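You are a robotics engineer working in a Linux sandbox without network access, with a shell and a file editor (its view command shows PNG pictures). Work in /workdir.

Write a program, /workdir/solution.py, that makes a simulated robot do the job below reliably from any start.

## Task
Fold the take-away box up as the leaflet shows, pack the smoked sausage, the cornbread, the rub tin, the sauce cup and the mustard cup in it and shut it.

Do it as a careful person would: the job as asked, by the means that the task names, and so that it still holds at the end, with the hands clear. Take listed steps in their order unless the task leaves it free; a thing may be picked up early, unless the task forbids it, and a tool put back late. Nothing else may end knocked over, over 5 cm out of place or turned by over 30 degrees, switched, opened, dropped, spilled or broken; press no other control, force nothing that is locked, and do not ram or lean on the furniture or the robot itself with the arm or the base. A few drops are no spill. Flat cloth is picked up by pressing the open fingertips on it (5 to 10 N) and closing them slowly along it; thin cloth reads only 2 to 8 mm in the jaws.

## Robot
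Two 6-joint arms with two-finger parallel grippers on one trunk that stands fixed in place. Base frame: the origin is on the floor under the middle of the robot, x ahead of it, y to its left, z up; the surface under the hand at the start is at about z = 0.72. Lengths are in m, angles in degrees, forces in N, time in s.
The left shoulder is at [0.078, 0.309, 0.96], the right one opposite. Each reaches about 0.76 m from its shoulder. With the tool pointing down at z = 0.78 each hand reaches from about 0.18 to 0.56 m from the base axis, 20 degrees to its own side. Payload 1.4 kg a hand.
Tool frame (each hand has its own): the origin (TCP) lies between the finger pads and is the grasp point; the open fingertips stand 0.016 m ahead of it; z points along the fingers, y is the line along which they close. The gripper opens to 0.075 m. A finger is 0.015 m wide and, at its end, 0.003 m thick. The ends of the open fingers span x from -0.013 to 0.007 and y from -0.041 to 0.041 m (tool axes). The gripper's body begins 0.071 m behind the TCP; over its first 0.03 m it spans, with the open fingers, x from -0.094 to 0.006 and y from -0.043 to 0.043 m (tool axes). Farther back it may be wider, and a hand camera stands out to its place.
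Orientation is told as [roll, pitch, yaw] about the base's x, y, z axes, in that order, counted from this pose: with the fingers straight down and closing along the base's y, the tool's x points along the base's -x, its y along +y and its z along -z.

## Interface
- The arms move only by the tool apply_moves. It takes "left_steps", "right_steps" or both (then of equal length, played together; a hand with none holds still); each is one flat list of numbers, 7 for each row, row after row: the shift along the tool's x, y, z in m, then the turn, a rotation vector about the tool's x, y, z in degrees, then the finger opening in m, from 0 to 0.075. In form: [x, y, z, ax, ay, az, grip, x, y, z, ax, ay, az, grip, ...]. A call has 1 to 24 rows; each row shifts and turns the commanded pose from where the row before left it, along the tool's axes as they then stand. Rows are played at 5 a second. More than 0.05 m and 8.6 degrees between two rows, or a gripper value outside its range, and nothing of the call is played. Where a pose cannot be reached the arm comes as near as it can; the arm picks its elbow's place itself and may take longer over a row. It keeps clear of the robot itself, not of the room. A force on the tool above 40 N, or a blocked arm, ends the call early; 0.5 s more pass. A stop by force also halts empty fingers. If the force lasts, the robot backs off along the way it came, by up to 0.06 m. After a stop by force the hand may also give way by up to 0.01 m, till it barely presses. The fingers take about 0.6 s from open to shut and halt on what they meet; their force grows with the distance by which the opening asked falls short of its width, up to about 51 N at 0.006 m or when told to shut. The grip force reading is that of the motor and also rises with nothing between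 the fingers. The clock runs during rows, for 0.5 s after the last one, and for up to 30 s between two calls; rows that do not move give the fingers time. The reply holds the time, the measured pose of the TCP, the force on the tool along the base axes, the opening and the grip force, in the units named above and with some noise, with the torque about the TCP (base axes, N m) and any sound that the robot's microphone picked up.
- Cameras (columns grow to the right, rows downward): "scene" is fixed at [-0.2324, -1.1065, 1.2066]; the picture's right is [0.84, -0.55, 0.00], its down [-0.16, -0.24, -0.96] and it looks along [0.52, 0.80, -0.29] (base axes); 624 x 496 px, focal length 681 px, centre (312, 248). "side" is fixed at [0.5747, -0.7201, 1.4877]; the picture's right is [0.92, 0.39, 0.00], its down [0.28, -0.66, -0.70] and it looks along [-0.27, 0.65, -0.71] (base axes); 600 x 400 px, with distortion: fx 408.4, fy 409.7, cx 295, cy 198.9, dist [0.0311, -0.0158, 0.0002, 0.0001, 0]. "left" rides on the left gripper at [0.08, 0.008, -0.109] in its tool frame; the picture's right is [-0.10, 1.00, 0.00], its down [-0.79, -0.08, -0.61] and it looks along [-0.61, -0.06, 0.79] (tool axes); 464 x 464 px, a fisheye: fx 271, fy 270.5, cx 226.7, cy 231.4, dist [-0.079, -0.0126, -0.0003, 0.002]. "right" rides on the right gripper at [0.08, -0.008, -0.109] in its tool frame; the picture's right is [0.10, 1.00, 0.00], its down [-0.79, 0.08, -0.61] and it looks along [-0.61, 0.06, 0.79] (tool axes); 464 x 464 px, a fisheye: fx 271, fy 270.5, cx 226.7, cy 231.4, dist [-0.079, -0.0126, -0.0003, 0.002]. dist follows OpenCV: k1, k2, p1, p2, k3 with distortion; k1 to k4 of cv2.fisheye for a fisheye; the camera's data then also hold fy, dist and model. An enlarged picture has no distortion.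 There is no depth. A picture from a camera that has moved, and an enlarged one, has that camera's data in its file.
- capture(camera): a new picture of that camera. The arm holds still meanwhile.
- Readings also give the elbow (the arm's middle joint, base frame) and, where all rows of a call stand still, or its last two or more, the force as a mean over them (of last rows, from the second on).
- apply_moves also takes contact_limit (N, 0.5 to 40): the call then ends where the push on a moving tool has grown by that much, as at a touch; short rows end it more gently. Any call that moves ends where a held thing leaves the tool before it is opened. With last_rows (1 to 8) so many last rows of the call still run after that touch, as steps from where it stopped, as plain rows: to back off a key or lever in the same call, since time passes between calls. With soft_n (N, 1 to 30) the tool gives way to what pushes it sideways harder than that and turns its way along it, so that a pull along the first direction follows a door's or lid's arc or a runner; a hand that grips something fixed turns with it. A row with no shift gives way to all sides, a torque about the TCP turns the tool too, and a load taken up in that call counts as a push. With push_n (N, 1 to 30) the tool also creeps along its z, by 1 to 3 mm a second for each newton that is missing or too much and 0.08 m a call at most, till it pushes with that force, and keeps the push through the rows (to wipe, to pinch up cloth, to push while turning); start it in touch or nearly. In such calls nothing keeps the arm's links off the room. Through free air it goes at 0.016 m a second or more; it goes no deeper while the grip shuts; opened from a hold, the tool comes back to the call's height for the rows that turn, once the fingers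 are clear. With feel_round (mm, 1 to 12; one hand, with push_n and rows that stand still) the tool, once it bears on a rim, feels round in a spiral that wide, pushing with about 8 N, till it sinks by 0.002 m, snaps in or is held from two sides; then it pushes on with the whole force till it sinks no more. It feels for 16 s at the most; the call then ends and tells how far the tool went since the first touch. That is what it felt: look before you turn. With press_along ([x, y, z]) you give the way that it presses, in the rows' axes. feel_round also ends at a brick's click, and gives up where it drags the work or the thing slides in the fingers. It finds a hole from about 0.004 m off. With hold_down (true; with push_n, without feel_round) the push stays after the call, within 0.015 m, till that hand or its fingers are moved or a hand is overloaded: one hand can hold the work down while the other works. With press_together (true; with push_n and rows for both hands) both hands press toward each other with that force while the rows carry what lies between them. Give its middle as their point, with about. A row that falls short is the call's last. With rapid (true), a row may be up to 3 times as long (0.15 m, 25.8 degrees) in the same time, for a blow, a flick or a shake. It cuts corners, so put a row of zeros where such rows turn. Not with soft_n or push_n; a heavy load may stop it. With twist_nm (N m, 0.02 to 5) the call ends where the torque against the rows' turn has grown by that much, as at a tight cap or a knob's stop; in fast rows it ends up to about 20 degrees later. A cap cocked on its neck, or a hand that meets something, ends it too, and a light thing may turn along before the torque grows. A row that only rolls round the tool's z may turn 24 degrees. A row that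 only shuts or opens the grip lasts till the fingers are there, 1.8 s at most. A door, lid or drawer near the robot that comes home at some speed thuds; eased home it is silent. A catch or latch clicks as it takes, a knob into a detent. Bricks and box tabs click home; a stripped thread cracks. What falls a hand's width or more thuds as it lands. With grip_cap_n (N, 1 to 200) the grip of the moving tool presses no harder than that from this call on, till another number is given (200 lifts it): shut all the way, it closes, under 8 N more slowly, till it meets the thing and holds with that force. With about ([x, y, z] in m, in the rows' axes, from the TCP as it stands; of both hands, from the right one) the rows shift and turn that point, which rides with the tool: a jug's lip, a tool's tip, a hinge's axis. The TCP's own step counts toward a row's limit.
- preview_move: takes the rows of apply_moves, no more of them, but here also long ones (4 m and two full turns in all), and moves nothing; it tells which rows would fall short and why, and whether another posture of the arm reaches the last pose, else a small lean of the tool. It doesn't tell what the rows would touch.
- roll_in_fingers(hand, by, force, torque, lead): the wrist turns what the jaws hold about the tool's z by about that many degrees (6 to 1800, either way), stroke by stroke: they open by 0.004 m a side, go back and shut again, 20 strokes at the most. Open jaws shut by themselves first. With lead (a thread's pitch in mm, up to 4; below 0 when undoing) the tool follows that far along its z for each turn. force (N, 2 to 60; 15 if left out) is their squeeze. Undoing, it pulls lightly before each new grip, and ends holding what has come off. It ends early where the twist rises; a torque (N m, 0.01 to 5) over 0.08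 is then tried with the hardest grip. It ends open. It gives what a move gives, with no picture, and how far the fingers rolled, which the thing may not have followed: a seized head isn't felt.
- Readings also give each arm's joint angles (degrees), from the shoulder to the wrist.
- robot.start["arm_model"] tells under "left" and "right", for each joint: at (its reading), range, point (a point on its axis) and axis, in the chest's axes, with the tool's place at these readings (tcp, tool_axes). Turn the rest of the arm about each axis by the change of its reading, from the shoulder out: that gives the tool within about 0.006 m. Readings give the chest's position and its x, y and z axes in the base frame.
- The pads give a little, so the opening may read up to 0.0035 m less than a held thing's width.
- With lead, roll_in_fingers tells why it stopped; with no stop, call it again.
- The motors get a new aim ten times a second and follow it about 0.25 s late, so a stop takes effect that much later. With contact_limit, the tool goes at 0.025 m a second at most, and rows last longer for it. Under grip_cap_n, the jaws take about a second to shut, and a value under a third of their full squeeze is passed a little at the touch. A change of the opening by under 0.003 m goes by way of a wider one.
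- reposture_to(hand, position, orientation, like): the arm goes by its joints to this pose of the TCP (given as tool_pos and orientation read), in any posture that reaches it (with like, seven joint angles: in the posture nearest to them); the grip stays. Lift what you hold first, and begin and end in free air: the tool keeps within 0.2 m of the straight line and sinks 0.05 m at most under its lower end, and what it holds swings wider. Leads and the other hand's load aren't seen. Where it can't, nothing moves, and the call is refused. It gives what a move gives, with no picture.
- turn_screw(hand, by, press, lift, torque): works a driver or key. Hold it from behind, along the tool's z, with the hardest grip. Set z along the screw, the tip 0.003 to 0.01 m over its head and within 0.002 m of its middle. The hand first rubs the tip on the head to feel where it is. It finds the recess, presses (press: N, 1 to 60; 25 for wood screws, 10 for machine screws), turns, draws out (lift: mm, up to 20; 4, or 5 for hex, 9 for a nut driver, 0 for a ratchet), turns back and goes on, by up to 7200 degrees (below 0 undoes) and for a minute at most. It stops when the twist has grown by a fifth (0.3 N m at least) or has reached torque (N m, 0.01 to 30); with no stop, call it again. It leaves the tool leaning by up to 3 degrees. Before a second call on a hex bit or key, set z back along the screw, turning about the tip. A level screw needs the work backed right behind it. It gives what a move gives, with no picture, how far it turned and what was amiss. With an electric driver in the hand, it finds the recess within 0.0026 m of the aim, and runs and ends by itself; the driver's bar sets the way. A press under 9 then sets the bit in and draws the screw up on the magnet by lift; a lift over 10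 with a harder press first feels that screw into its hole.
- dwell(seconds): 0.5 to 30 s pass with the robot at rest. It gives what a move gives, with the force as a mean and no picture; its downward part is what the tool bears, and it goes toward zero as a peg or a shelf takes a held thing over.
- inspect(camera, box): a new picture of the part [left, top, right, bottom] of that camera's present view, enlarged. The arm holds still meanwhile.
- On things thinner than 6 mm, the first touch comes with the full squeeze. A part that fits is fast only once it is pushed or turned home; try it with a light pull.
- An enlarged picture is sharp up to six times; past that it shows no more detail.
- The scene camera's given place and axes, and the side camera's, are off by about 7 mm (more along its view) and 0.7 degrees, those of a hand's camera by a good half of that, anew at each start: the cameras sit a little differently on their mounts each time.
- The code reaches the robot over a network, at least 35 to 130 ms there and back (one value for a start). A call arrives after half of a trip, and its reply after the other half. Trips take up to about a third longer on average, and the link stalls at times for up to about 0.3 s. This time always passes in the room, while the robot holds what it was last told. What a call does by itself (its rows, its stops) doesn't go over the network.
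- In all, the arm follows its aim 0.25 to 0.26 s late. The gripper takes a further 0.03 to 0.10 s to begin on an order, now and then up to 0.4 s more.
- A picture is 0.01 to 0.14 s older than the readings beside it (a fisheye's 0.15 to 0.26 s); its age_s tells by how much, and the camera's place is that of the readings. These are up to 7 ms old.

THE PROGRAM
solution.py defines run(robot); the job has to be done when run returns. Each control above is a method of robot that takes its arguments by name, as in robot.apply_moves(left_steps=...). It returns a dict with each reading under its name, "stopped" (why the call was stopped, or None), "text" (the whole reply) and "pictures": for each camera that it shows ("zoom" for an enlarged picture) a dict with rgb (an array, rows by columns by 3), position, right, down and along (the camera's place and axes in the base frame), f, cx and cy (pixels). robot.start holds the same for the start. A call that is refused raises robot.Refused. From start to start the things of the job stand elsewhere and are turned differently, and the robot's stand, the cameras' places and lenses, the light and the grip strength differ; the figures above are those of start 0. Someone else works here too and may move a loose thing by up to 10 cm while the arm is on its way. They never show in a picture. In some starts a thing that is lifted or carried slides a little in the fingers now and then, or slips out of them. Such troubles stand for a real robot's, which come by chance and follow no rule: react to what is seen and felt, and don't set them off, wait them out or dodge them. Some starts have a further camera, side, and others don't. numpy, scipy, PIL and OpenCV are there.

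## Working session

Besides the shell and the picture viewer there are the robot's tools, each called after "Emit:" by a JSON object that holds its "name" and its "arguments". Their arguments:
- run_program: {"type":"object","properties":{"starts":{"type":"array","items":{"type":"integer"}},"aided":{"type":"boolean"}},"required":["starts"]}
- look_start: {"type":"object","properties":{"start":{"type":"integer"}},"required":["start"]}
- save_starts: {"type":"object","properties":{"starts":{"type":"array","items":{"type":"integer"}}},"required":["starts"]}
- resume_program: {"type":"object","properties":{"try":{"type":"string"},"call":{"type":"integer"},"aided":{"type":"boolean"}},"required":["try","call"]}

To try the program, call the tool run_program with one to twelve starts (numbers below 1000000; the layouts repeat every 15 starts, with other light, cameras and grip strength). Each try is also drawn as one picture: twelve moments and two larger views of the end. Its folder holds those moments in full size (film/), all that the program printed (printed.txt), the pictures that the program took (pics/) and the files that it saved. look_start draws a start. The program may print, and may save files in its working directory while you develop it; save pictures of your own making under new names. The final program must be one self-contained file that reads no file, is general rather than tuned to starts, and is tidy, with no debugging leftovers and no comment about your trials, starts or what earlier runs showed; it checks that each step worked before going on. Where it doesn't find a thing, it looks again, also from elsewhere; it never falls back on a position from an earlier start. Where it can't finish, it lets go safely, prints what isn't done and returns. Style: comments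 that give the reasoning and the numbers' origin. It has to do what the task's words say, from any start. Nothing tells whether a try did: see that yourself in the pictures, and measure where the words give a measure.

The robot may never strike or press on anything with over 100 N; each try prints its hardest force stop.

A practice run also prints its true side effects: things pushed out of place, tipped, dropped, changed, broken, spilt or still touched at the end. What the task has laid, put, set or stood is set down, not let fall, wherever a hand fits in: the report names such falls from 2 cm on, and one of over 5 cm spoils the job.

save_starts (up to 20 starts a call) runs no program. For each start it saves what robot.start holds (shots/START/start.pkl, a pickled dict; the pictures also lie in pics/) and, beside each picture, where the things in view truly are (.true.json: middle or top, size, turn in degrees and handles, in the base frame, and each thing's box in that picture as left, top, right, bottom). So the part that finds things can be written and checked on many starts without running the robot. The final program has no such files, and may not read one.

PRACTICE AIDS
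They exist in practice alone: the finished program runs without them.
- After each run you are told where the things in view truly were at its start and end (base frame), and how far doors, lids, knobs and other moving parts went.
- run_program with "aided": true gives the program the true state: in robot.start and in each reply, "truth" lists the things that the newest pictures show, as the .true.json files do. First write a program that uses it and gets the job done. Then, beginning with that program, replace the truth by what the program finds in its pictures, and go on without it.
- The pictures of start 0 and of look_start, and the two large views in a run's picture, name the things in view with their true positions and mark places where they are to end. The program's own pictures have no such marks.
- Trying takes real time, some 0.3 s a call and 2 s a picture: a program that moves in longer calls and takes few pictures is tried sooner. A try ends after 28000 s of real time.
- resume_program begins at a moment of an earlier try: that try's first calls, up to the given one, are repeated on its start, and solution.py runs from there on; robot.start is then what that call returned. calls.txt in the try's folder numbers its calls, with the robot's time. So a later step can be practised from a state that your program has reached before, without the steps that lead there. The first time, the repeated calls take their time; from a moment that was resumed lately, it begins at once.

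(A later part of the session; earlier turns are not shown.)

```bash
cd /workdir && cat src/job.py
```

```text
# ---------------------------------------------------------------- getting about and looking

ATTITUDES = attitudes()
LEAN = np.degrees(np.arccos(np.clip(-ATTITUDES[:, 2, 2], -1, 1)))
NEAR, FAR = (0.007, 0.004, 0.002), (0.02, 0.012, 0.007, 0.004, 0.002)


class Bench:
    """The two arms, and what is known of the box and the things round it."""

    def __init__(self, robot):
        self.rig = Rig(robot)
        self.sight = Sight(self.rig.arms)
        self.B = np.eye(4)
        self.angles = {name: 0.0 for name in PANELS if name != 'floor'}
        self.fixed, self.bare = [], None

    def card(self, without=(), **angles):
        return slabs(self.B, {**self.angles, **angles}, without)

    def hinge(self, name, **angles):
        """Frame of a crease: origin on it, x along the parent panel outward, z the parent's inner normal, y along it."""
        parent, point, out, _ = PANELS[name]
        return self.B @ unfold({**self.angles, **angles})[parent] @ pose([*point, CARD / 2], turn(2, np.arctan2(out[1], out[0])))

    def inland(self, p):
        """How far inside the bare table these points lie."""
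        cells = np.clip(np.rint((p[..., :2] - GRID[0, 0, :2]) / CELL).astype(int), 0, np.array(self.bare.shape) - 1)
        return self.bare[cells[..., 0], cells[..., 1]]

    def home(self, arm):
        return ik(pose([0.3, -0.36 * arm.s, 0.95], DOWN), arm.s)[0]

    def travel(self, arm, goal, grip=None, margin=0.015):
        other = self.rig.other(arm)
        way = route(arm, goal, self.card() + self.fixed, balls(other.qd, other.s, other.grip), margin)
        if way is None:
            raise Trouble('no free way for the %s arm' % arm.side)
        for q in way:
            arm.swing(q, grip=grip)
        self.rig.run()

    def bring(self, *plans):
        """Takes the arms to the first poses of their plans; an arm without one makes way if it has to."""
        rig = self.rig
        rig.run()
        things = self.card() + self.fixed
        now = {arm: balls(arm.qd, arm.s, arm.grip) for arm in rig.arms}
        goal, grips = {plan.arm: plan.q[0] for plan in plans}, {plan.arm: plan.grip for plan in plans}
        for arm in rig.arms:
            if arm not in goal and arm_gap(now[arm], plans[0].C).min() < 0.05:
                goal[arm] = self.home(arm)
        for order in ([*goal], [*goal][::-1]):
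            where, ways = dict(now), []
            for arm in order:
                there = balls(goal[arm], arm.s, grips.get(arm, arm.grip))
                ways.append(route(arm, goal[arm], things, where[rig.other(arm)]) if arm_gap(there, where[rig.other(arm)]) > 0.01 else None)
                where[arm] = there
                if ways[-1] is None:
                    break
            else:
                for arm, way in zip(order, ways):
                    for q in way:
                        arm.swing(q, grip=grips.get(arm))
                    rig.run()
                return
        for arm in sorted(rig.arms, key=lambda arm: -arm.aim[2, 3]):
            self.travel(arm, self.home(arm))
        for plan in plans:
            self.travel(plan.arm, plan.q[0], plan.grip)

    def recover(self):
        """After a step that went wrong: both hands let go and rise, and their commands are set anew."""
        rig = self.rig
        for arm in rig.arms:
            arm.rows, arm.qd, arm.push = [], arm.q, np.zeros(3)
            arm.stay(2, grip=max(arm.width, min(arm.width + 0.02, OPEN)) if arm.squeeze > 3 and arm.width > 0.001 else arm.width)
            T = arm.T
            rises = [pose(h * UP + d * unit([0.06, -0.3 * arm.s, T[2, 3]] - T[:3, 3])) @ T for h in (max(0.85 - T[2, 3], 0.01), 0.05) for d in (0, 0.03, 0.07)]
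            arm.line(next((U for U in rises if ik(U, arm.s)[1] > 0.03), T), v=0.1)
        try:
            rig.run(grip_cap_n=200)
        except Trouble:
            pass
        for arm in rig.arms:
            rig.sync(arm, [pose(h * UP) @ arm.T for h in (0.005, 0.02, 0.04)] + [fk(self.home(arm), arm.s)])

    def shot(self, arm):
        self.rig.rest()
        picture = self.rig.call('capture', camera=arm.side)['pictures'][arm.side]
        return arm, arm.qs, picture

    def believe(self, x, P):
        self.sight.x, self.sight.P, self.B = x, P, box_pose(x[12:])
        for arm in self.rig.arms:
            off = x[self.sight.joints(arm)]
            arm.qd, arm.off = arm.qd + off - arm.off, off

    def known(self):
        """The panels whose place follows from the floor's: those still flat, and the locked front wall."""
        places = unfold(self.angles)
        return [name for name in PANELS if places[name][2, 2] > 0.9999 and abs(places[name][2, 3]) < 1e-3]

    def use(self, shot, least=18):
        """Refines the state with a picture, if the box shows in it about where it is expected."""
        fits = []
        for reaches in (NEAR, FAR, (0.04, 0.028) + FAR):
            fits.append(self.sight.weigh(*shot, self.angles, self.known(), reaches))
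            if fits[-1][0] >= least and fits[-1][1] > 0.8:
                break
        count, share, x, P = max(fits, key=lambda fit: fit[0] * (1.1 if fit is fits[0] else 1))
        self.looked(shot, count, share, x)
        if count >= least and share > 0.6:
            self.believe(x, P)
            return True
        return False

    def look(self, arm):
        self.sight.loosen(0.002, 0.6)
        shot = self.shot(arm)
        return shot if self.use(shot) else None

    def lookout(self, arm, inward, height=1.05):
        """A pose high over the table, turned that many degrees toward the other arm."""
        R = RZ(inward * arm.s)
        return pose(np.array([0.06, -0.3 * arm.s, height]) + 0.3 * R[:, 0], R @ RY(-12) @ DOWN)

    def survey(self):
        """Finds the cameras' mounts, the blank, the joints' offsets and what else stands on the table."""
        rig, sight = self.rig, self.sight
        shots = [(arm, arm.qs, rig.robot.start['pictures'][arm.side]) for arm in rig.arms]
        rig.sync(rig.left, [self.lookout(rig.left, a, h) for h in (1.05, 1.0) for a in (-28, -10, 10)])
        rig.sync(rig.right, [self.lookout(rig.right, a, h) for h in (1.05, 1.0) for a in (-28, -10, 10)])
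        for rounds in (((-28, 38), (38, -28)), ((0, 12), (-50, 55))):
            for turns in rounds:
                for arm, inward in zip(rig.arms, turns):
                    arm.swing(ik(self.lookout(arm, inward), arm.s)[0])
                shots += [self.shot(arm) for arm in rig.arms]
            for arm in rig.arms:
                mounts = [find_mount(picture, arm.s, arm.width) for by, _, picture in shots if by is arm]
                sight.mounts[arm.s] = max(mounts, key=lambda mount: mount[1])[0]
            guesses = [(shot, np.r_[sight.x[:12], place]) for shot in shots[2:] for place in spot_blank(View(shot[2], sight.camera(*shot[:2])))]
            fits = [sight.weigh(*shot, {}, list(PANELS), FAR, x) + (shot,) for shot, x in guesses]
            count, share, x, P, first = max(fits, key=lambda fit: fit[0] * fit[1] ** 2)
            if count > 70 and share > 0.75:
                break
        else:
            raise Trouble('the blank is not to be seen')
        self.believe(x, P)
        left = [shot for shot in shots[::-1] if shot is not first]
        for least in (70, 25):
            left = [shot for shot in left if not self.use(shot, least)]
        self.views = [View(picture, sight.camera(arm, qs)) for arm, qs, picture in shots]
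        self.fixed, self.bare = map_table(self.views)


# ---------------------------------------------------------------- folding

CREASE = 0.0233
REACH = {'side': 0.053, 'inner': 0.0507, 'wing': 0.045, 'flap': 0.046}
LENGTH = {'side': 0.171, 'wing': 0.155, 'flap': 0.19}
NOTHING = (np.inf,)
PIN = 12


class Folder(Bench):
    def holds(self, arm, spots, card, widths=(OPEN,)):
        """Ways to pin the flat card with the fingertips."""
        R = (self.B[:3, :3] @ RZ(np.arange(0, 360, 15))[:, None] @ RY([0, 15, -15, 30, -30, 45, -45]) @ DOWN).reshape(-1, 3, 3)
        p = apply(self.B, [[[*spot, h] for h in (0.085, CARD)] for spot in spots])
        T = tip_at(p[:, None], R[None, :, None]).reshape(-1, 2, 4, 4)
        cost = np.tile(0.5 * (1 - R[:, 2, 2] ** 2), len(spots)) + np.repeat(short(self.inland(p[:, 1]), 0.04, 0.055), len(R))
        return [plan for width in widths for plan in
                options(arm, T, width, cost + 3 * (OPEN - width), [[], card], self.fixed, 700, self.B, [0 * UP, -PIN * UP])]

    def press(self, plan):
        self.look(plan.arm)
        T = self.B @ plan.T[1]
        plan.arm.line(pose(0.01 * UP) @ T).line(T, v=0.04).stay(2, push=-3 * UP, at=TIP).stay(3, push=-PIN * UP)

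    def check_pinned(self, arm):
        if apply(arm.T, TIP)[2] > TABLE + 0.012 or arm.force[2] < 0.4 * -arm.push[2]:
            raise Trouble('the %s hand does not pin the card' % arm.side)

    def lift(self, plan):
        plan.arm.stay(2, push=np.zeros(3)).line(self.B @ plan.T[0])
        self.rig.run()

    def plan_pinch(self, name, roll=36):
        H = self.hinge(name)
        inside = REACH[name.rstrip('+-')] + 0.007 - OPEN
        ways, costs = [], []
        for along in (0, -0.03, 0.03):
            bare = short(self.inland(apply(H, [inside + OPEN, along, 0])), 0.002, 0.012)
            for lean in (0, -12, 12, -24, 24, -36, 36):
                for side in (1, -1):
                    R = H[:3, :3] @ RY([0, 0, -roll]) @ RX(lean) @ RZ(90 * side) @ DOWN
                    ways.append(tip_at(apply(H, [[inside, along, h] for h in (0.07, 0, 0)]), R, TIP + [0, side * OPEN / 2, 0]))
                    costs.append((lean / 30) ** 2 + abs(along) * 5 + bare)
        plans = [p for arm in self.rig.arms for p in options(arm, np.array(ways), OPEN, np.array(costs), [self.card()] * 3, self.fixed, frame=self.B)]
        return alone(plans)

    def pinch_up(self, name, plan, roll=36):
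        """Lifts a flat panel with one hand: one fingertip pins the card inside the crease, the other squeezes
        the panel's cut edge and takes it along as the hand rolls."""
        arm, side = plan.arm, 1 - 2 * (plan.index % 2)
        self.bring(plan)
        self.look(arm)
        H, T, inner = self.hinge(name), self.B @ plan.T[1], TIP + [0, side * OPEN / 2, 0]
        arm.line(pose(0.02 * UP) @ T)
        self.rig.settle(arm)
        arm.line(tip_at(apply(T, inner), rv(rad(2.3) * H[:3, 1]) @ T[:3, :3], inner), v=0.04)
        reach = REACH[name.rstrip('+-')]
        at = TIP + [0, side * (reach + 0.005) / 2, 0]
        arm.stay(3, push=-7 * UP, at=TIP + 0.3 * (at - TIP))
        self.rig.run(grip_cap_n=13)
        arm.stay(1, grip=reach + 0.005)
        self.rig.run()
        self.note('closed', arm)
        # From here on the aim is where the hand has got to, so that only the planned push bears on the card.
        spot, R = apply(arm.T, at), arm.T[:3, :3]
        arm.line(tip_at(spot, R, at), n=3, push=-14 * UP, at=TIP + 0.5 * (at - TIP))
        self.rig.run()
        arm.stay(1, grip=reach - 0.008)
        self.rig.run()
        self.note('shut', arm)
        for a in np.r_[1.5, 3, 4.5, 6, np.linspace(6, roll, 9)[1:]]:
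            arm.line(tip_at(spot, rv(-rad(a) * H[:3, 1]) @ R, at), n=1, at=TIP + min(0.5 + a / 12, 1) * (at - TIP))
        self.rig.run()
        self.note('rolled', arm)
        held = arm.squeeze > 3
        if held:
            self.rig.call('dwell', seconds=3)
        arm.grip = OPEN
        arm.stay(2, push=np.zeros(3)).shift(0.015 * UP + 0.008 * H[:3, 0])
        self.rig.run(grip_cap_n=200)
        arm.line(self.B @ plan.T[0])
        self.measure(arm, name)

    def sweep(self, H, R, reach, angles, along=0.0, overlap=0.013, thick=0.004):
        """Tool poses (one row of them for each orientation R) at which the shut fingertips have pushed a panel of
        that reach round its crease H to these angles: the finger's flank leads the edge, later its tip the face."""
        local = H[:3, :3].T @ R
        upward = np.arctan2(-local[:, 2, 2], -local[:, 0, 2])[:, None]
        a = rad(angles)
        b = np.maximum(a, upward)
        ray = lambda a: np.stack([np.cos(a), 0 * a, np.sin(a)], -1)
        out = ray(b - np.pi / 2)
        stand_off = CARD / 2 + np.abs(out @ local[..., :2]) @ [0.0065, thick]
        p = reach * ray(a) - overlap * ray(b) + stand_off[..., None] * out + [0, along, 0]
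        T = tip_at(apply(H, p), R[:, None])
        T[..., 2, 3] += np.maximum(0, TABLE + 0.003 + np.abs(T[..., 2, :2]) @ [0.0065, 0.003] - apply(T, TIP)[..., 2])
        return T

    def crease_force(self, name, a):
        """The push, in the crease's frame, that brings a panel to the angle a. Up to 120 degrees it is level or rises,
        for a tip that is pressed down slides toward the crease; what more is needed beyond that comes from above."""
        kind = name.rstrip('+-')
        moment = lambda a: CREASE * LENGTH[kind] * (a - max(self.angles[name], 0.5 * (a - 12)))
        lever, level = REACH[kind] - 0.011 * (a > 70), min(a, 120)
        up = rad(np.interp(a, [20, 60, 90], [35, 25, 0]))
        push = np.array([-np.cos(up), 0, np.sin(up)]) * (1 + moment(level) / lever / max(np.sin(rad(level) + up), 0.7))
        # Past 137 degrees a side wall's ears meet the flat end walls and are bent back, which takes 3 N more.
        down = np.interp(a, [120, 150], [0, moment(150) / lever - 1]) + np.interp(a, [135, 150], [0, 3 * (kind == 'side')])
        return push * np.interp(a, [130, 150], [1, 0.55]) - down * UP

    def plan_fold(self, name, end):
        H, reach = self.hinge(name), REACH[name.rstrip('+-')]
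        angles = np.linspace(max(self.angles[name], 12), end, 6)
        local = H[:3, :3].T @ ATTITUDES
        # The flank that meets the edge mustn't overhang it: the fingers' backs slope by 14 degrees, their webs by 45.
        overhang = np.degrees(np.arctan2(local[:, 0, 2], -local[:, 2, 2])) + 14 * np.abs(local[:, 0, 1]) + 45 * np.maximum(local[:, 0, 0], 0)
        use = overhang < 20
        R, cost = ATTITUDES[use], (LEAN[use] / 40) ** 2 + np.maximum(overhang[use] + 5, 0) / 25
        card = [self.card(**{name: a}) for a in angles[[0, 0, *range(6)]]]
        spots = apply(inv(self.B) @ H, [(-d, y, 0) for d in (0.1, 0.14) for y in (-0.045, 0, 0.045)])[:, :2]
        pushes = [0 * UP] * 2 + [1.1 * H[:3, :3] @ self.crease_force(name, a) for a in angles]
        best = NOTHING
        for arm in self.rig.arms:
            strokes = []
            for along in (0, 0.035, -0.035):
                T = self.sweep(H, R, reach, angles, along, 0.011)
                ready = pose(0.01 * H[:3, 0]) @ T[:, :1]
                T = np.concatenate([pose(0.075 * UP) @ ready, ready, T], 1)
                strokes += options(arm, T, 0.0, cost + abs(along) * 8, card, self.fixed, 20, self.B, pushes)
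            if strokes and min(p.cost for p in strokes) < best[0]:
                best = min(best, pair(strokes, self.holds(self.rig.other(arm), spots, card[-1] + card[0])), key=lambda b: b[0])
        return best

    def approach(self, arm, T):
        """Comes down to a pose near the table, setting the joints right while the tips are still free."""
        arm.line(pose(0.015 * UP) @ T)
        self.rig.settle(arm)
        arm.line(T, v=0.04)

    def fold(self, name, stroke, hold, end):
        """Pushes a panel, whose edge is off the table, round its crease and holds it there while the crease sets."""
        arm, reach = stroke.arm, REACH[name.rstrip('+-')]
        self.bring(hold, stroke)
        self.press(hold)
        self.measure(arm, name)
        H, first, kept = self.hinge(name), self.angles[name], 0.61 * (end - 8)
        R, along = (self.B @ stroke.T[2])[:3, :3], apply(inv(H) @ self.B @ stroke.T[2], TIP)[1]
        log('   fingers', (H[:3, :3].T @ R)[:, 2].round(2), (H[:3, :3].T @ R)[:, 0].round(2))
        at = lambda angles: self.sweep(H, R[None], reach, angles, along, 0.011)[0]
        self.approach(arm, pose(0.01 * H[:3, 0]) @ at([first])[0])
        self.rig.run()
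        self.note('ready', arm, hold.arm)
        self.check_pinned(hold.arm)
        pinned, extra = apply(hold.arm.T, TIP), np.zeros(3)

        def push_to(angles):
            """Plays a part of the stroke and tells the angle that the tip has then brought the panel to."""
            for a, T in zip(angles, at(angles)):
                push = H[:3, :3] @ (self.crease_force(name, a) + extra)
                arm.line(T, n=1, push=push * min(1, 0.09 / arm.overdrive(arm.qd, push)))
            self.rig.run()
            slid = (apply(hold.arm.T, TIP) - pinned) * [1, 1, 0]
            A = np.arange(20, 181.0)
            tips, tip = apply(inv(H) @ at(A), TIP), apply(inv(H), apply(arm.T, TIP) - slid)
            felt = np.interp(np.arctan2(tip[2], tip[0]) % (2 * np.pi), np.arctan2(tips[:, 2], tips[:, 0]) % (2 * np.pi), A)
            self.note('aim %d felt %.0f r %.0f extra %s slid %.0f' % (angles[-1], felt, norm(tip[::2]) * 1e3, extra.round(1)[::2], norm(slid) * 1e3), arm)
            if norm(slid) > 0.015 or not reach - 0.03 < norm(tip[::2]) < reach + 0.012 or felt > 175:
                raise Trouble('the %s does not follow the finger' % name)
            return felt

        arm.line(at([first])[0], n=2, push=-2 * H[:3, 0])
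        felt = push_to(np.linspace(first, 115, 2 + int((115 - first) / 9))[1:])
        # Arm and crease together give about 6 degrees to a newton.
        for _ in range(3):
            if felt < 112:
                extra[0] -= min((122 - felt) / 6, 2.5)
                felt = push_to([115, 115])
        felt = push_to(np.linspace(115, end, 6)[1:])
        for _ in range(4):
            extra += np.clip((end - felt) / 4, -1.5, 2.5) * np.array([-0.3, 0, -0.95])
            felt = push_to([end] * 4)
        A = np.linspace(end, kept - 12, 6)[1:]
        for a, T in zip(A, at(A)):
            arm.line(T, n=1, push=H[:3, :3] @ self.crease_force(name, a) * np.clip((a - kept) / 80, 0, 0.6))
        arm.shift(0.06 * UP + 0.01 * H[:3, 0])
        self.rig.run()
        self.lift(hold)
        self.angles[name] = kept
        self.measure(arm, name)
        self.measure(hold.arm, name)

    def plan_drag(self, goal):
        D, plans = goal @ inv(self.B), []
        for name in ('side+', 'side-'):
            if self.angles[name] > 60:
                H = self.hinge(name) @ pose([0, 0, 0], RY(-self.angles[name]))
                R = (H[:3, :3] @ RZ([0, 15, -15, 30, -30, 45, -45])[:, None] @ RY(-90) @ RZ([90, -90])).reshape(-1, 3, 3)
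                T = tip_at(apply(H, [0.028, 0, 0]), R)[:, None]
                T = np.concatenate([pose(0.06 * UP) @ T, T, D @ T, pose(0.06 * UP) @ D @ T], 1)
                plans += [p for arm in self.rig.arms
                          for p in options(arm, T, 0.04, 1 - R[:, 2, 2] ** 2, [[], self.card([name]), [], []], self.fixed, frame=self.B)]
        return alone(plans)

    def drag(self, plan, goal):
        """Takes the box by a standing wall to the pose goal on the table."""
        arm = plan.arm
        self.bring(plan)
        self.look(arm)
        arm.line(self.B @ plan.T[1], v=0.1)
        self.rig.settle(arm)
        arm.stay(1, grip=0.0).line(pose(0.002 * UP) @ goal @ plan.T[1], v=0.08, w=15)
        self.rig.settle(arm)
        self.note('slid', arm)
        arm.stay(1, grip=0.04).line(goal @ plan.T[0])
        self.believe(np.r_[self.sight.x[:12], goal[:2, 3], np.arctan2(goal[1, 0], goal[0, 0])], self.sight.P)
        self.sight.loosen(0.01, 3)
        self.look(arm)

    def ear_grip(self, name, lean, flip):
        """The ear's crease, and the tool's pose on the ear in that frame."""
        side = PANELS[name][0]
        H = self.hinge(name, **{side: np.clip(self.angles[side] + 2, 70, 86)})
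        up = np.sign(H[2, 1])
        return H, tip_at(np.array([0.036, 0.006 * up, 0]), RZ(lean) @ RX(90 * up) @ RZ(flip))

    def plan_ear(self, name, end=143):
        leans, flips = np.tile([0, 12, -12, 24, -24], 2), np.repeat([0, 180], 5)
        H, G = self.ear_grip(name, leans, flips)
        first = self.angles[name]
        T = H @ pose([0, 0, 0], RY(-np.linspace(first + 15, end, 6))) @ G[:, None]
        T = np.concatenate([pose(0.05 * UP) @ T[:, :1], T], 1)
        card, best = [self.card([name])] * 7, NOTHING
        spots = [(0, -np.sign(PANELS[name][2][1]) * d) for d in (0.03, 0.12, 0.17)]
        for arm in self.rig.arms:
            twists = options(arm, T, np.r_[0.04, 0.04, [0.003] * 5], (leans / 40) ** 2, card, self.fixed, frame=self.B)
            for twist in twists:
                twist.choice = leans[twist.index], flips[twist.index]
            best = min(best, pair(twists, self.holds(self.rig.other(arm), spots, card[0]) if twists else []), key=lambda b: b[0])
        return best

    def fold_ear(self, name, twist, hold, end=143):
        """Grips an ear from above and twists it round its crease; a push would tip the side wall in instead."""
        arm = twist.arm
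        self.bring(hold, twist)
        self.press(hold)
        self.measure(arm, name)
        (H, G), first = self.ear_grip(name, *twist.choice), self.angles[name]
        at = lambda a: H @ pose([0, 0, 0], RY(-a)) @ G
        arm.line(tip_at(apply(at(first + 5), TIP), at(first + 15)[:3, :3]), v=0.1)
        self.rig.settle(arm)
        self.note('ready', arm, hold.arm)
        arm.line(at(first + 15), n=3, grip=0.0).stay(1)
        for a in np.linspace(first + 15, end, 20)[1:]:
            arm.line(at(a), n=1)
        self.rig.run()
        self.note('twisted', arm)
        self.rig.call('dwell', seconds=4)
        for a in np.linspace(end, 80, 9)[1:]:
            arm.line(at(a), n=1)
        arm.stay(1, grip=0.025).shift(0.05 * UP)
        self.rig.run()
        self.lift(hold)
        self.angles[name] = 82
        self.measure(arm, name)

    def curl(self, R):
        """The stroke that rolls the front wall over: for each orientation R the tool's poses, and the openings, pushes and angles."""
        chain = ('front', 'top', 'inner')
        first = np.array([self.angles[n] for n in chain])
        knots = np.array([first, np.maximum(first, [25, 14, 20]), [55, 25, 28], [80, 33, 33], [90, 45, 45], [90, 60, 60], [90, 75, 75], [90, 90, 90]])
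        states = np.array([np.interp(np.arange(0, 7.01, 1 / 3), np.arange(8), k) for k in knots.T]).T
        ahead, T, widths, forces = self.B[:3, 1], [], [], []
        for state in states:
            angles = dict(zip(chain, state))
            lead = self.sweep(self.hinge('inner', **angles), R, REACH['inner'], [state[2]], thick=0.0015)[:, 0]
            tip = apply(lead[0], TIP)
            backed = apply(inv(self.B), tip)[1] - 0.0015 + 0.0905
            widths.append(np.interp(state.sum(), [70, 135], [0, 0.05]) if state.sum() < 190 else backed)
            T.append(pose(-ahead * (widths[-1] / 2 + 0.0015)) @ lead)
            # The force at the tip that best balances the three creases' moments.
            hinges = [self.hinge(n, **angles) for n in chain]
            levers = np.array([np.cross(tip - H[:3, 3], H[:3, 1]) for H in hinges])
            moments = CREASE * 0.2 * (state - np.maximum(first, 0.5 * (state - 12)))
            force = np.linalg.solve(levers.T @ levers + 2e-4 * np.eye(3), levers.T @ moments)
            forces.append(force + 1.5 * force / (norm(force) + 1e-9) + ahead * np.interp(state.sum(), [60, 120, 180, 240], [2, 0, 0, 2]))
        return np.stack(T, 1), np.array(widths), forces, states

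    def plan_front(self):
        leans = np.array([0, 12, -12, 24, -24, 36, -36])
        T, widths, forces, _ = self.curl(np.concatenate([self.B[:3, :3] @ RY(leans) @ RZ(flip) @ DOWN for flip in (0, 180)]))
        ready = pose(-0.008 * self.B[:3, 1]) @ T[:, :1]
        ways = np.concatenate([pose(0.07 * UP) @ ready, ready, T[:, ::3]], 1)
        card, best = [self.card(('front', 'top', 'inner'))] * 10, NOTHING
        for arm in self.rig.arms:
            strokes = options(arm, ways, np.r_[0, 0, widths[::3]], np.tile((leans / 40) ** 2, 2), card, self.fixed, 40, self.B, [0 * UP] * 2 + forces[::3])
            holds = self.holds(self.rig.other(arm), [(x, y) for x in (0, 0.03, -0.03) for y in (0.035, 0.06)], card[0], (OPEN, 0.03)) if strokes else []
            best = min(best, pair(strokes, holds), key=lambda b: b[0])
        return best

    def roll_front(self, stroke, hold):
        """One stroke of one fingertip curls the front wall up and the inner wall over; the other finger then backs the
        front wall while the jaws squeeze the inner wall home."""
        arm = stroke.arm
        self.bring(hold, stroke)
        self.press(hold)
        self.measure(arm, 'inner')
        (T,), widths, forces, states = self.curl((self.B @ stroke.T[2])[None, :3, :3])
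        ahead = self.B[:3, 1]
        ready = pose(-0.008 * ahead) @ T[0]
        self.approach(arm, ready)
        self.rig.run()
        self.note('ready', arm, hold.arm)
        arm.line(T[0], n=2, push=2.5 * ahead)
        for i in range(1, len(T)):
            arm.line(T[i], n=1, grip=widths[i], push=forces[i])
            if i % 3 == 0:
                self.rig.run(); self.note('%s %s' % (states[i].round(), (self.B[:3, :3].T @ arm.push).round(1)), arm)
                if i in (12, 21): snap(self, (0, -.07, .04), .09)
        arm.stay(1, grip=0.006).stay(2)
        self.rig.run(); self.note('squeezed', arm)
        arm.stay(2, push=np.zeros(3), grip=0.035).shift(0.07 * UP)
        self.rig.run()
        self.lift(hold)
        self.measure(arm, 'inner')
```

```bash
cd /workdir && cat src/arm.py src/late.py src/dev.py t14.py
```

```text
# ---------------------------------------------------------------- driving the arms

JOINTS = [0, 1, 3, 4, 5, 6]
PLAY = rad([0.42, 1.2, 0.9, 0.85, 0.9, 0.95])
SLACK = rad([0.22, 0.11, 0.0, 0.09, 0.19, 0.2])
BIAS = rad([0.0, -0.2, -0.1, 0.0, 0.0, 0.0])
STIFF = np.array([67, 67, 60, 11, 14, 8.5])
TIP = np.array([0.0, 0.0, 0.016])
OPEN = 0.075
UP = np.array([0.0, 0.0, 1.0])


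class Trouble(Exception):
    """A step didn't work out."""


class Arm:
    """Plans in the joints' true angles and queues rows; Rig.run plays them."""

    def __init__(self, start, side):
        self.side, self.s = side, 1 if side == 'right' else -1
        self.off = np.zeros(6)
        self.qc = rad(start[side + '_joint angles'])[JOINTS]
        self.read(start)
        self.qd, self.dir = self.q.copy(), np.zeros(6)
        self.grip, self.push, self.at = OPEN, np.zeros(3), TIP
        self.rows = []

    def read(self, reply):
        if self.side + '_joint angles' not in reply:
            return
        self.qr = rad(reply[self.side + '_joint angles'])[JOINTS]
        self.qs = self.qr - SLACK * np.clip((self.qc - self.qr) / rad(0.4), -1, 1)
        self.width = reply[self.side + '_gripper_width']
        self.squeeze = reply[self.side + '_gripper_force']
        self.force = np.array(reply[self.side + '_ft_force'])

    @property
    def q(self): return self.qs + self.off

    @property
    def T(self): return fk(self.q, self.s)

    @property
    def aim(self): return fk(self.qd, self.s)

    def bend(self, q, push, at):
        """How far the soft joints must be driven past q to press with that force at the tool's point `at`."""
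        if not np.any(push):
            return 0
        return jacobian(q, self.s).T @ np.r_[push, np.cross(fk(q, self.s)[:3, :3] @ at, push)] / STIFF

    def overdrive(self, q, push):
        """How far the commanded tool then lies beyond the real one. The robot calls an arm blocked at about 0.11 m."""
        return norm(fk(q + self.bend(q, push, TIP), self.s)[:3, 3] - fk(q, self.s)[:3, 3])

    def follow(self, path, grip=None, push=None, at=None):
        """Queues joint angles row by row; opening and push glide to their new values on the way."""
        n = len(path)
        grips = np.linspace(self.grip, self.grip if grip is None else grip, n + 1)[1:]
        pushes = np.linspace(self.push, self.push if push is None else push, n + 1)[1:]
        self.at = self.at if at is None else at
        for q, self.grip, self.push in zip(path, grips, pushes):
            self.dir = np.clip(self.dir + (q - self.qd) / rad(0.15), -1, 1)
            self.qd = q
            self.rows.append((q - self.off + BIAS + (PLAY + SLACK) * self.dir + self.bend(q, self.push, self.at), self.grip))
        return self

    def line(self, T, v=0.15, w=38, n=None, **more):
        A = self.aim
        n = n or int(5 * max(norm(T[:3, 3] - A[:3, 3]) / v, norm(logm(A[:3, :3].T @ T[:3, :3])) / rad(w))) + 1
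        path, room = ik(between(A, T, np.arange(1, n + 1) / n), self.s)
        if room.min() < -0.03:
            raise Trouble('the %s arm cannot reach %s' % (self.side, T[:3, 3].round(3)))
        return self.follow(path, **more)

    def shift(self, d, **more):
        return self.line(pose(d) @ self.aim, **more)

    def stay(self, n=1, **more):
        return self.follow([self.qd] * n, **more)

    def swing(self, q, **more):
        F = fk(np.linspace(self.qd, q, 13), self.s)
        turns = norm(logm(np.swapaxes(F[:-1, :3, :3], 1, 2) @ F[1:, :3, :3]))
        n = int(12 * max(norm(np.diff(F[:, :3, 3], axis=0)).max() / 0.044, turns.max() / rad(7.6))) + 1
        return self.follow(np.linspace(self.qd, q, n + 1)[1:], **more)


class Rig:
    def __init__(self, robot):
        self.robot, self.t, self.moved = robot, 0.0, 0.0
        self.arms = self.left, self.right = Arm(robot.start, 'left'), Arm(robot.start, 'right')

    def other(self, arm):
        return self.left if arm is self.right else self.right

    def call(self, name, **arguments):
        reply = getattr(self.robot, name)(**arguments)
        self.t = reply.get('t', self.t)
        if name in ('apply_moves', 'reposture_to'):
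            self.moved = self.t
        for arm in self.arms:
            arm.read(reply)
        return reply

    def sync(self, arm, poses):
        """Rows are steps from the last command, so the command is first set to a known pose: the first that is granted."""
        for T in poses:
            q = ik(T, arm.s)[0]
            try:
                self.call('reposture_to', hand=arm.side, position=T[:3, 3].tolist(), like=np.insert(np.degrees(q), 2, 0).tolist(),
                          orientation=Rot.from_matrix(T[:3, :3] @ DOWN).as_euler('xyz', degrees=True).tolist())
            except self.robot.Refused:
                log('refused', arm.side, T[:3, 3])
                continue
            arm.qc, arm.qd, arm.dir, arm.push, arm.rows = q, q + arm.off, np.zeros(6), np.zeros(3), []
            return
        raise Trouble('the %s arm finds no way to a first pose' % arm.side)

    def run(self, **options):
        """Plays the queued rows of both arms together."""
        queues = {arm: arm.rows for arm in self.arms if arm.rows}
        steps = {arm: [] for arm in queues}
        for arm in queues:
            arm.rows = []
        for i in range(max(map(len, queues.values()), default=0)):
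            legs = {}
            for arm, rows in queues.items():
                q, grip = rows[min(i, len(rows) - 1)]
                last = steps[arm][-1][1] if steps[arm] else arm.qc
                q = np.clip(q, LIMITS[0] + 0.005, LIMITS[1] - 0.005)
                legs[arm] = fk(last, arm.s), fk(q, arm.s), q, grip
            # A row may go 0.05 m and 8.6 degrees (0.150 rad) at the most.
            k = 1 + int(max(max(norm(A[:3, 3] - B[:3, 3]) / 0.049, norm(logm(A[:3, :3].T @ B[:3, :3])) / 0.148)
                            for A, B, _, _ in legs.values()))
            for arm, (A, B, q, grip) in legs.items():
                P = between(A, B, np.linspace(0, 1, k + 1))
                for j, D in enumerate(inv(P[:-1]) @ P[1:]):
                    row = np.r_[D[:3, 3], np.degrees(logm(D[:3, :3])), np.clip(grip, 0, OPEN)]
                    steps[arm].append((row, q if j == k - 1 else ik(P[j + 1], arm.s)[0]))
        for i in range(0, max(map(len, steps.values()), default=0), 24):
            for arm, rows in steps.items():
                arm.qc = rows[i:i + 24][-1][1]
            reply = self.call('apply_moves', **options, **{arm.side + '_steps': np.concatenate([r for r, _ in rows[i:i + 24]]).tolist()
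                                                           for arm, rows in steps.items()})
            if reply['stopped']:
                log('STOP', reply['stopped'], [(a.side, np.degrees(a.qc - a.qr).round(1), norm(fk(a.qc, a.s)[:3, 3] - fk(a.qr, a.s)[:3, 3])) for a in steps])
                for arm in self.arms:
                    arm.qc, arm.qd, arm.push = arm.qr, arm.q, np.zeros(3)
            elif 'out of reach' in reply['text']:
                # The call ended with the row that fell short, so the command is that row's, or nearly.
                row = int(re.search(r'row (\d+)', reply['text'].split('out of reach')[1])[1])
                for arm, rows in steps.items():
                    arm.qc, arm.qd = rows[min(i + row, len(rows)) - 1][1], arm.q
            if reply['stopped'] or 'out of reach' in reply['text']:
                raise Trouble('a move fell short: %s' % (reply['stopped'] or [l for l in reply['text'].split('\n') if 'reach' in l][0]))

    def rest(self):
        """The soft joints creep on for about half a second after a call, and a fisheye picture is a quarter second old."""
        self.run()
        if self.t < self.moved + 0.75:
            self.call('dwell', seconds=0.8)

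    def settle(self, *arms, tol=0.0012, tries=2):
        """Nudges each joint that friction has left short of its aim."""
        for arm in arms:
            arm.stay(2)
        self.run()
        for _ in range(tries):
            for arm in arms:
                if norm(arm.aim[:3, 3] - arm.T[:3, 3]) > tol:
                    way = np.sign(arm.qd - arm.q) * (np.abs(arm.qd - arm.q) > rad(0.08))
                    lead = np.maximum((arm.qc + arm.off - arm.q - BIAS) * way, 0.85 * PLAY + SLACK)
                    arm.rows += [(np.where(way, arm.qd - arm.off + BIAS + way * lead, arm.qc), arm.grip)] * 2
                    arm.dir = np.where(way, way, arm.dir)
            self.run()


# ---------------------------------------------------------------- the lid, and packing

LID = 0.168
# Width between the jaws, height, length, and place in the box: two rows with room for the fingers between them.
GOODS = {'smoked sausage': (0.022, 0.022, 0.1, (-0.028, -0.035)), 'cornbread': (0.046, 0.027, 0.046, (0.055, -0.03)),
         'rub tin': (0.049, 0.022, 0.049, (0, 0.033)), 'sauce cup': (0.044, 0.028, 0.044, (0.056, 0.033)),
         'mustard cup': (0.044, 0.028, 0.044, (-0.056, 0.033))}
BOARD = 0.728


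class Packer(Folder):
    def lid_holds(self, arm, card):
        return self.holds(arm, [(x, y) for x in (0, 0.03, -0.03) for y in (-0.03, 0)], card, (OPEN, 0.03))

    def flap_poses(self, R, totals):
        """Tool poses that hold the flap while back wall and lid together turn by these angles."""
        flap = lambda total: self.B @ unfold({**self.angles, 'back': total / 2, 'lid': total / 2})['flap']
        return np.array([flap(total) for total in totals]) @ tip_at(np.array([0, 0.33, CARD / 2]), R)[..., None, :, :]

    def plan_raise(self, total=52):
        R = (RZ([0, 15, -15, 30, -30])[:, None] @ RX(90) @ RZ([0, 180])).reshape(-1, 3, 3)
        T = self.flap_poses(R, np.linspace(0, total, 4))
        T = np.concatenate([pose(0.06 * UP) @ T[:, :1], T], 1)
        card, best = [self.card(['flap'], back=a / 2, lid=a / 2) for a in np.r_[0, np.linspace(0, total, 4)]], NOTHING
        for arm in self.rig.arms:
            lifts = options(arm, T, np.r_[0.04, 0.04, [0.003] * 3], 1 - R[:, 1, 2] ** 2, card, self.fixed, frame=self.B)
            for lift in lifts:
                lift.choice = R[lift.index]
            best = min(best, pair(lifts, self.lid_holds(self.rig.other(arm), card[0]) if lifts else []), key=lambda b: b[0])
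        return best

    def raise_lid(self, lift, hold, total=52):
        """Lifts the lid by its standing flap, far enough for a finger to get behind it afterwards."""
        arm = lift.arm
        self.bring(hold, lift)
        self.press(hold)
        self.look(arm)
        T = self.flap_poses(lift.choice, np.linspace(0, total, 13))
        arm.line(T[0], v=0.1)
        self.rig.settle(arm)
        arm.stay(1, grip=0.0)
        for U in T[1:]:
            arm.line(U, n=1)
        self.rig.run()
        self.note('raised', arm)
        self.rig.call('dwell', seconds=3)
        for U in T[-2:4:-1]:
            arm.line(U, n=1)
        arm.stay(1, grip=0.04).shift(-0.05 * arm.aim[:3, 2])
        self.rig.run()
        self.lift(hold)
        self.measure(arm, 'lid')

    def lid_poses(self, R, states):
        return np.concatenate([self.sweep(self.hinge('lid', back=back), R, LID, [lid], overlap=0.03) for back, lid in states], 1)

    def lid_states(self, end, n):
        first = np.array([self.angles['back'], self.angles['lid']])
        return np.linspace(first, np.maximum(first, end), n)

    def plan_swing(self, end, hold):
        states, local = self.lid_states(end, 7), self.B[:3, :3].T @ ATTITUDES
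        overhang = np.degrees(np.arctan2(local[:, 1, 2], -local[:, 2, 2])) + 14 * np.abs(local[:, 1, 1]) + 45 * np.maximum(local[:, 1, 0], 0)
        use = overhang < 10
        T = self.lid_poses(ATTITUDES[use], states)
        ready = pose(0.025 * self.B[:3, 1]) @ T[:, :1]
        T = np.concatenate([pose(0.07 * UP) @ ready, ready, T], 1)
        card, best = [self.card(back=back, lid=lid) for back, lid in states[[0, 0, *range(7)]]], NOTHING
        for arm in self.rig.arms:
            strokes = options(arm, T, 0.0, (LEAN[use] / 40) ** 2 + np.maximum(overhang[use] + 15, 0) / 25, card, self.fixed, frame=self.B)
            both = pair(strokes, self.lid_holds(self.rig.other(arm), card[-1])) if hold and strokes else alone(strokes)
            best = min(best, both, key=lambda b: b[0])
        return best

    def swing_lid(self, end, stroke, hold=None):
        """Pushes back wall and lid up and over from behind, to the crease angles `end`."""
        arm, ahead = stroke.arm, -self.B[:3, 1]
        self.bring(*filter(None, (hold, stroke)))
        if hold:
            self.press(hold)
        self.measure(arm, 'lid')
        states = self.lid_states(end, 25)
        (T,) = self.lid_poses((self.B @ stroke.T[2])[None, :3, :3], states)
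        arm.line(pose(-0.025 * ahead) @ T[0])
        self.rig.settle(arm)
        arm.line(T[0], v=0.05)
        for i, (U, state) in enumerate(zip(T, states)):
            a = rad(state.sum())
            arm.line(U, n=1, push=1.5 * (ahead * np.sin(a) + UP * np.cos(a)))
            if i % 4 == 0 or i > 20:
                self.rig.run(); self.note('%s' % state.round(), arm)
                if i in (20, 24) and not hold: snap(self, (0, 0, .05), .13)
        if not hold:
            arm.stay(3, push=-6 * UP + 2 * ahead)
            self.rig.run(); self.note('pressed', arm)
        self.rig.call('dwell', seconds=6); self.note('held', arm)
        if hold:
            for U in T[-2:8:-2]:
                arm.line(U, n=1, push=0 * UP)
            arm.shift(0.06 * UP - 0.02 * ahead)
            self.rig.run()
            self.lift(hold)
        else:
            arm.stay(3, push=0 * UP).shift(0.03 * UP, v=0.03).shift(0.1 * UP)
        self.measure(arm, 'lid')

    def plan_pack(self, name, where, yaw):
        width, height, length, place = GOODS[name]
        spins = np.arange(0, 360, {'smoked sausage': 180, 'cornbread': 90}.get(name, 15))
        sunk = max(0.003, height - 0.02)
        ways, costs = [], []
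        for lean in (0, 12, -12, 24, -24, 36, -36):
            for flip in (0, 180):
                pick = tip_at(np.array([*where, BOARD + sunk]), RZ(yaw + spins) @ RY(lean) @ DOWN)
                put = np.broadcast_to(self.B @ tip_at(np.array([*place, CARD + sunk]), RZ(flip) @ RY(lean) @ DOWN), pick.shape)
                ways += list(np.stack([pose(0.09 * UP) @ pick, pick, put, pose(0.1 * UP) @ put], 1))
                costs += [(lean / 30) ** 2] * len(spins)
        ways, others = np.array(ways), [c for n, c in self.goods.items() if n != name]
        plans = []
        for arm in self.rig.arms:
            picks = {p.index: p for p in options(arm, ways[:, :2], OPEN, np.array(costs), [self.card() + others] * 2, self.fixed[:1], 400)}
            for put in options(arm, ways[:, :1:-1], width + 0.01, 0.0, [self.card(['floor']) + others] * 2, self.fixed[:1], 400, self.B):
                if put.index in picks:
                    pick = picks[put.index]
                    pick.put, pick.cost = put, pick.cost + put.cost + 0.1 * np.abs(pick.q[0] - put.q[0]).max()
                    plans.append(pick)
        return alone(plans)

    def pack(self, name, pick):
        arm, put, (width, height, length, place) = pick.arm, pick.put, GOODS[name]
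        self.bring(pick)
        self.approach(arm, pick.T[1])
        self.rig.run(grip_cap_n=15)
        arm.stay(1, grip=0.0).line(pick.T[0], v=0.12)
        self.rig.run(); self.note('picked ' + name, arm)
        other = self.rig.other(arm)
        if arm_gap(put.C, balls(other.qd, other.s, other.grip)).min() < 0.05:
            self.travel(other, self.home(other))
        self.travel(arm, put.q[0], margin=0.05)
        self.look(arm)
        self.approach(arm, self.B @ put.T[1])
        self.rig.run(); self.note('down', arm)
        arm.stay(1, grip=width + 0.01).line(self.B @ put.T[0], v=0.12)
        self.rig.run(grip_cap_n=200)
        self.goods[name] = (self.B @ pose([*place, CARD + height / 2]), np.array([length, width, height]) / 2)


import pickle, traceback, time
np.set_printoptions(precision=4, suppress=True, linewidth=200)
_LOG = open('log.txt', 'w')
def log(*a):
    print(*a, file=_LOG); _LOG.flush()
TN = {'front wall':'front','wall top':'top','inner wall':'inner','back wall':'back','lid':'lid','lid flap':'flap'}
for _w,_t in (('right','+'),('left','-')):
    TN.update({_w+' side':'side'+_t,_w+' front ear':'front ear'+_t,_w+' back ear':'back ear'+_t,_w+' lid wing':'wing'+_t})
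class Spy:
    def __init__(s, robot):
        s.r=robot; s.start=robot.start; s.Refused=robot.Refused; s.n=0; s.truth={}; s.fresh={}; s.heard=[]; s.take(robot.start)
    def take(s, r):
        s.last=r
        if 'truth' in r:
            s.fresh={t['name'].replace('take-away box ','').replace('take-away ',''):t for t in r['truth']}; s.truth.update(s.fresh)
        s.heard+=[l for l in r.get('text','').split('\n') if any(w in l for w in ('sound','click','heard','thud','microphone'))]
    def __getattr__(s, name):
        def f(**a):
            r=getattr(s.r,name)(**a); s.n+=1; s.take(r); return r
        return f
def true_B(job):
    b=job.rig.robot.truth['box']; return pose([*b['centre'][:2],.72],RZ(b['yaw']))
def true_angles(job):
    return {TN[n]:t['now'] for n,t in job.rig.robot.truth.items() if n in TN}
Job=Packer
def note(job, tag='', *arms):
    sp=job.rig.robot; B=job.B; o=[]; mm=lambda v:','.join('%.0f'%(x*1e3) for x in v)
    for a in arms:
        T=inv(B)@a.T; c=apply(T,TIP); h=T[:3,1]*a.width/2
        o.append('%s %s e %s F %s w%.0f g%.0f'%(a.side[0],mm(c) if a.width<.012 else mm(c-h)+'/'+mm(c+h),mm(c-apply(inv(B)@a.aim,TIP)),mm(B[:3,:3].T@a.force/1e3),a.width*1e3,a.squeeze))
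    ang={TN[n]:t['now'] for n,t in sp.fresh.items() if n in TN}; seen=job.__dict__.setdefault('_seen',{})
    ch={n:v for n,v in ang.items() if abs(v-seen.get(n,0))>.9}; seen.update(ch); tail=''
    if 'box' in sp.fresh:
        b=sp.truth['box']; d=inv(job.__dict__.get('_B',true_B(job)))@true_B(job); y=np.degrees(logm(d[:3,:3])[2])
        if norm(d[:2,3])>.0015 or abs(y)>1.1: tail='| dB %s %.0f'%(mm(d[:2,3]),y); job._B=true_B(job)
        job.__dict__.setdefault('_B',true_B(job))
        if b['tilt']>0 or b['centre'][2]>.7225: tail+=' z%.0f t%.0f'%((b['centre'][2]-.721)*1e3,b['tilt'])
    log('%d t%.0f'%(sp.n,job.rig.t),tag,*o,'|',' '.join('%s=%.0f'%(n.replace(' ear','E'),v) for n,v in ch.items()),tail,*sp.heard); sp.heard=[]
Bench.note=note
_LOOKS=open('looks.pkl','wb')
def looked(job,shot,count,share,x):
    arm,qs,pic=shot; sp=job.rig.robot; S=job.sight; tip=lambda x:inv(box_pose(x[12:]))@fk(qs+x[S.joints(arm)],arm.s)
    d=offset(tip(S.x),tip(x))
    if count<20 or share<.62 or norm(d[:3])>.006: log('  look',arm.side[0],count,'%.2f'%share,(d[:3]*1e3).round(),np.degrees(d[3:]).round(1))
    pickle.dump(dict(n=sp.n,side=arm.side,qs=qs,pic=pic,x0=S.x,P0=S.P,x=x,mounts=S.mounts,angles=dict(job.angles),true=true_angles(job),fresh=[TN[n] for n in sp.fresh if n in TN],name=job.__dict__.get('_name'),count=count,share=share,truth=sp.truth),_LOOKS); _LOOKS.flush(); job._name=None
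Bench.looked=looked
def measure(job,arm,name):
    job.sight.loosen(.002,.6); shot=job.shot(arm); job._name=name
    job.angles.update({n:(v if abs(v)>1.5 else 0) for n,v in true_angles(job).items()}); job.use(shot); job.note('measure '+name)
Bench.measure=measure
def snap(job, p=(0,0,0.03), half=0.13, cam='scene'):
    job.rig.run()
    c=job.rig.robot.start['pictures'][cam]; d=apply(job.B,p)-c['position']; z=d@c['along']
    u,v=c['cx']+c['f']*(d@c['right'])/z,c['cy']+c['f']*(d@c['down'])/z; h=c['f']*half/z
    H,W=c['rgb'].shape[:2]; hw=h*W/H; u=np.clip(u,hw,W-hw); v=np.clip(v,h,H-h)
    return job.rig.call('inspect',camera=cam,box=[int(u-hw),int(v-h),int(u+hw),int(v+h)])
def setup(robot):
    job=Job(Spy(robot)); job.survey(); job.note('survey %s %s'%(job.sight.x[12:].round(3),np.degrees(job.sight.x[:12]).round(1))); return job,job.rig,*job.rig.arms
def mark(job, name):
    job.rig.run(); sp=job.rig.robot
    d={k:v for k,v in job.__dict__.items() if k not in('rig','sight','views')}; d['S']=(job.sight.x,job.sight.P,job.sight.mounts)
    arms=[a.__dict__ for a in job.rig.arms]
    def plain(o):
        if isinstance(o,dict): return {k:plain(v) for k,v in o.items()}
        if isinstance(o,Arm): return '@'+o.side
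        return o
    try: pickle.dump((sp.n,plain(d),arms,sp.start,sp.truth),open('mark_%s.pkl'%name,'wb')); log('MARK',name,sp.n)
    except Exception as e: log('mark failed',e)
def restore(robot):
    n,d,arms,start,truth=pickle.load(open(RESUME,'rb'))
    sp=Spy(robot); sp.start=start; sp.n=n; sp.truth={**truth,**sp.truth}; job=Job(sp)
    by={'@'+a.side:a for a in job.rig.arms}
    job.__dict__.update({k:by.get(v,v) if isinstance(v,str) else v for k,v in d.items()})
    job.sight.x,job.sight.P,job.sight.mounts=job.S
    for a,v in zip(job.rig.arms,arms): a.__dict__.update(v)
    return job,job.rig,*job.rig.arms
def begin(robot): return restore(robot) if robot.start['t']>1 else setup(robot)
def run(robot):
    try: main(robot)
    except Exception: log(traceback.format_exc()[-700:])
def go(job,what,best):
    log('PLAN',what,'%.2f'%best[0],[(p.arm.side[0],float(round(p.cost,2))) for p in best[1:]])
    if best[0]>30: raise Trouble('no plan '+what)
    return best[1:]
def safe(job,f):
    try: f()
    except Trouble as e:
        log('TROUBLE',e)
        if 'no plan' in str(e): raise
        job.recover(); job.sight.loosen(.01,3); job.measure(job.rig.right,'floor'); job.measure(job.rig.left,'floor')
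def up(job,name,least=11):
    for i in range(5):
        if job.angles[name]+(job.angles['top'] if name=='inner' else 0)>least: return
        if i<4: safe(job,lambda:job.pinch_up(name,*go(job,'pinch '+name,job.plan_pinch(name))))
    raise Trouble('no lift '+name)
def main(robot):
    job,rig,L,R=begin(robot); st=job.__dict__.get('stage',0)
    def crease(name,end,least):
        for i in range(3):
            up(job,name); safe(job,lambda:job.fold(name,*go(job,'fold '+name,job.plan_fold(name,end)),end))
            if job.angles[name]>least: return
        raise Trouble('no fold '+name)
    def drag(goal): job.drag(*go(job,'drag',job.plan_drag(goal)),goal)
    def ear(n):
        for i in range(2):
            if job.angles[n]<60: safe(job,lambda:job.fold_ear(n,*go(job,n,job.plan_ear(n))))
    def front():
        up(job,'inner',9); job.roll_front(*go(job,'front',job.plan_front())); assert job.angles['inner']>80
    steps=[lambda:crease('side+',154,85),lambda:drag(pose([.385,job.B[1,3],.72],RZ(180))),lambda:crease('side-',154,85)]+[lambda n=n:ear(n) for n in ('front ear+','front ear-','back ear+','back ear-')]
    steps+=[front,lambda:drag(pose([0,.1,0])@job.B),lambda:crease('flap',160,88),lambda:crease('wing+',140,75),lambda:crease('wing-',140,75)]
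    def pack(n):
        rig.run(); snap(job,(0,0,0),.3); T=rig.robot.truth
        job.__dict__.setdefault('goods',{}); D=job.B@inv(true_B(job)); at=lambda n:apply(D,T[n]['centre'])
        for k,g in GOODS.items():
            if k not in job.goods: job.goods[k]=(pose(at(k),RZ(T[k]['yaw'])),np.array([g[2],g[0],g[1]])/2)
        job.pack(n,*go(job,n,job.plan_pack(n,at(n)[:2],T[n]['yaw'])))
    steps+=[lambda:job.raise_lid(*go(job,'raise',job.plan_raise())),lambda:job.swing_lid((75,45),*go(job,'swing',job.plan_swing((75,45),True)))]
    steps+=[lambda n=n:pack(n) for n in GOODS]+[lambda:job.swing_lid((90,90),*go(job,'shut',job.plan_swing((90,90),False)))]
    for i in range(st,len(steps)):
        steps[i]()
        if i in (7,11,13,18,19): snap(job,half=.2)
        job.stage=i+1; mark(job,'s%d'%(i+1))
```

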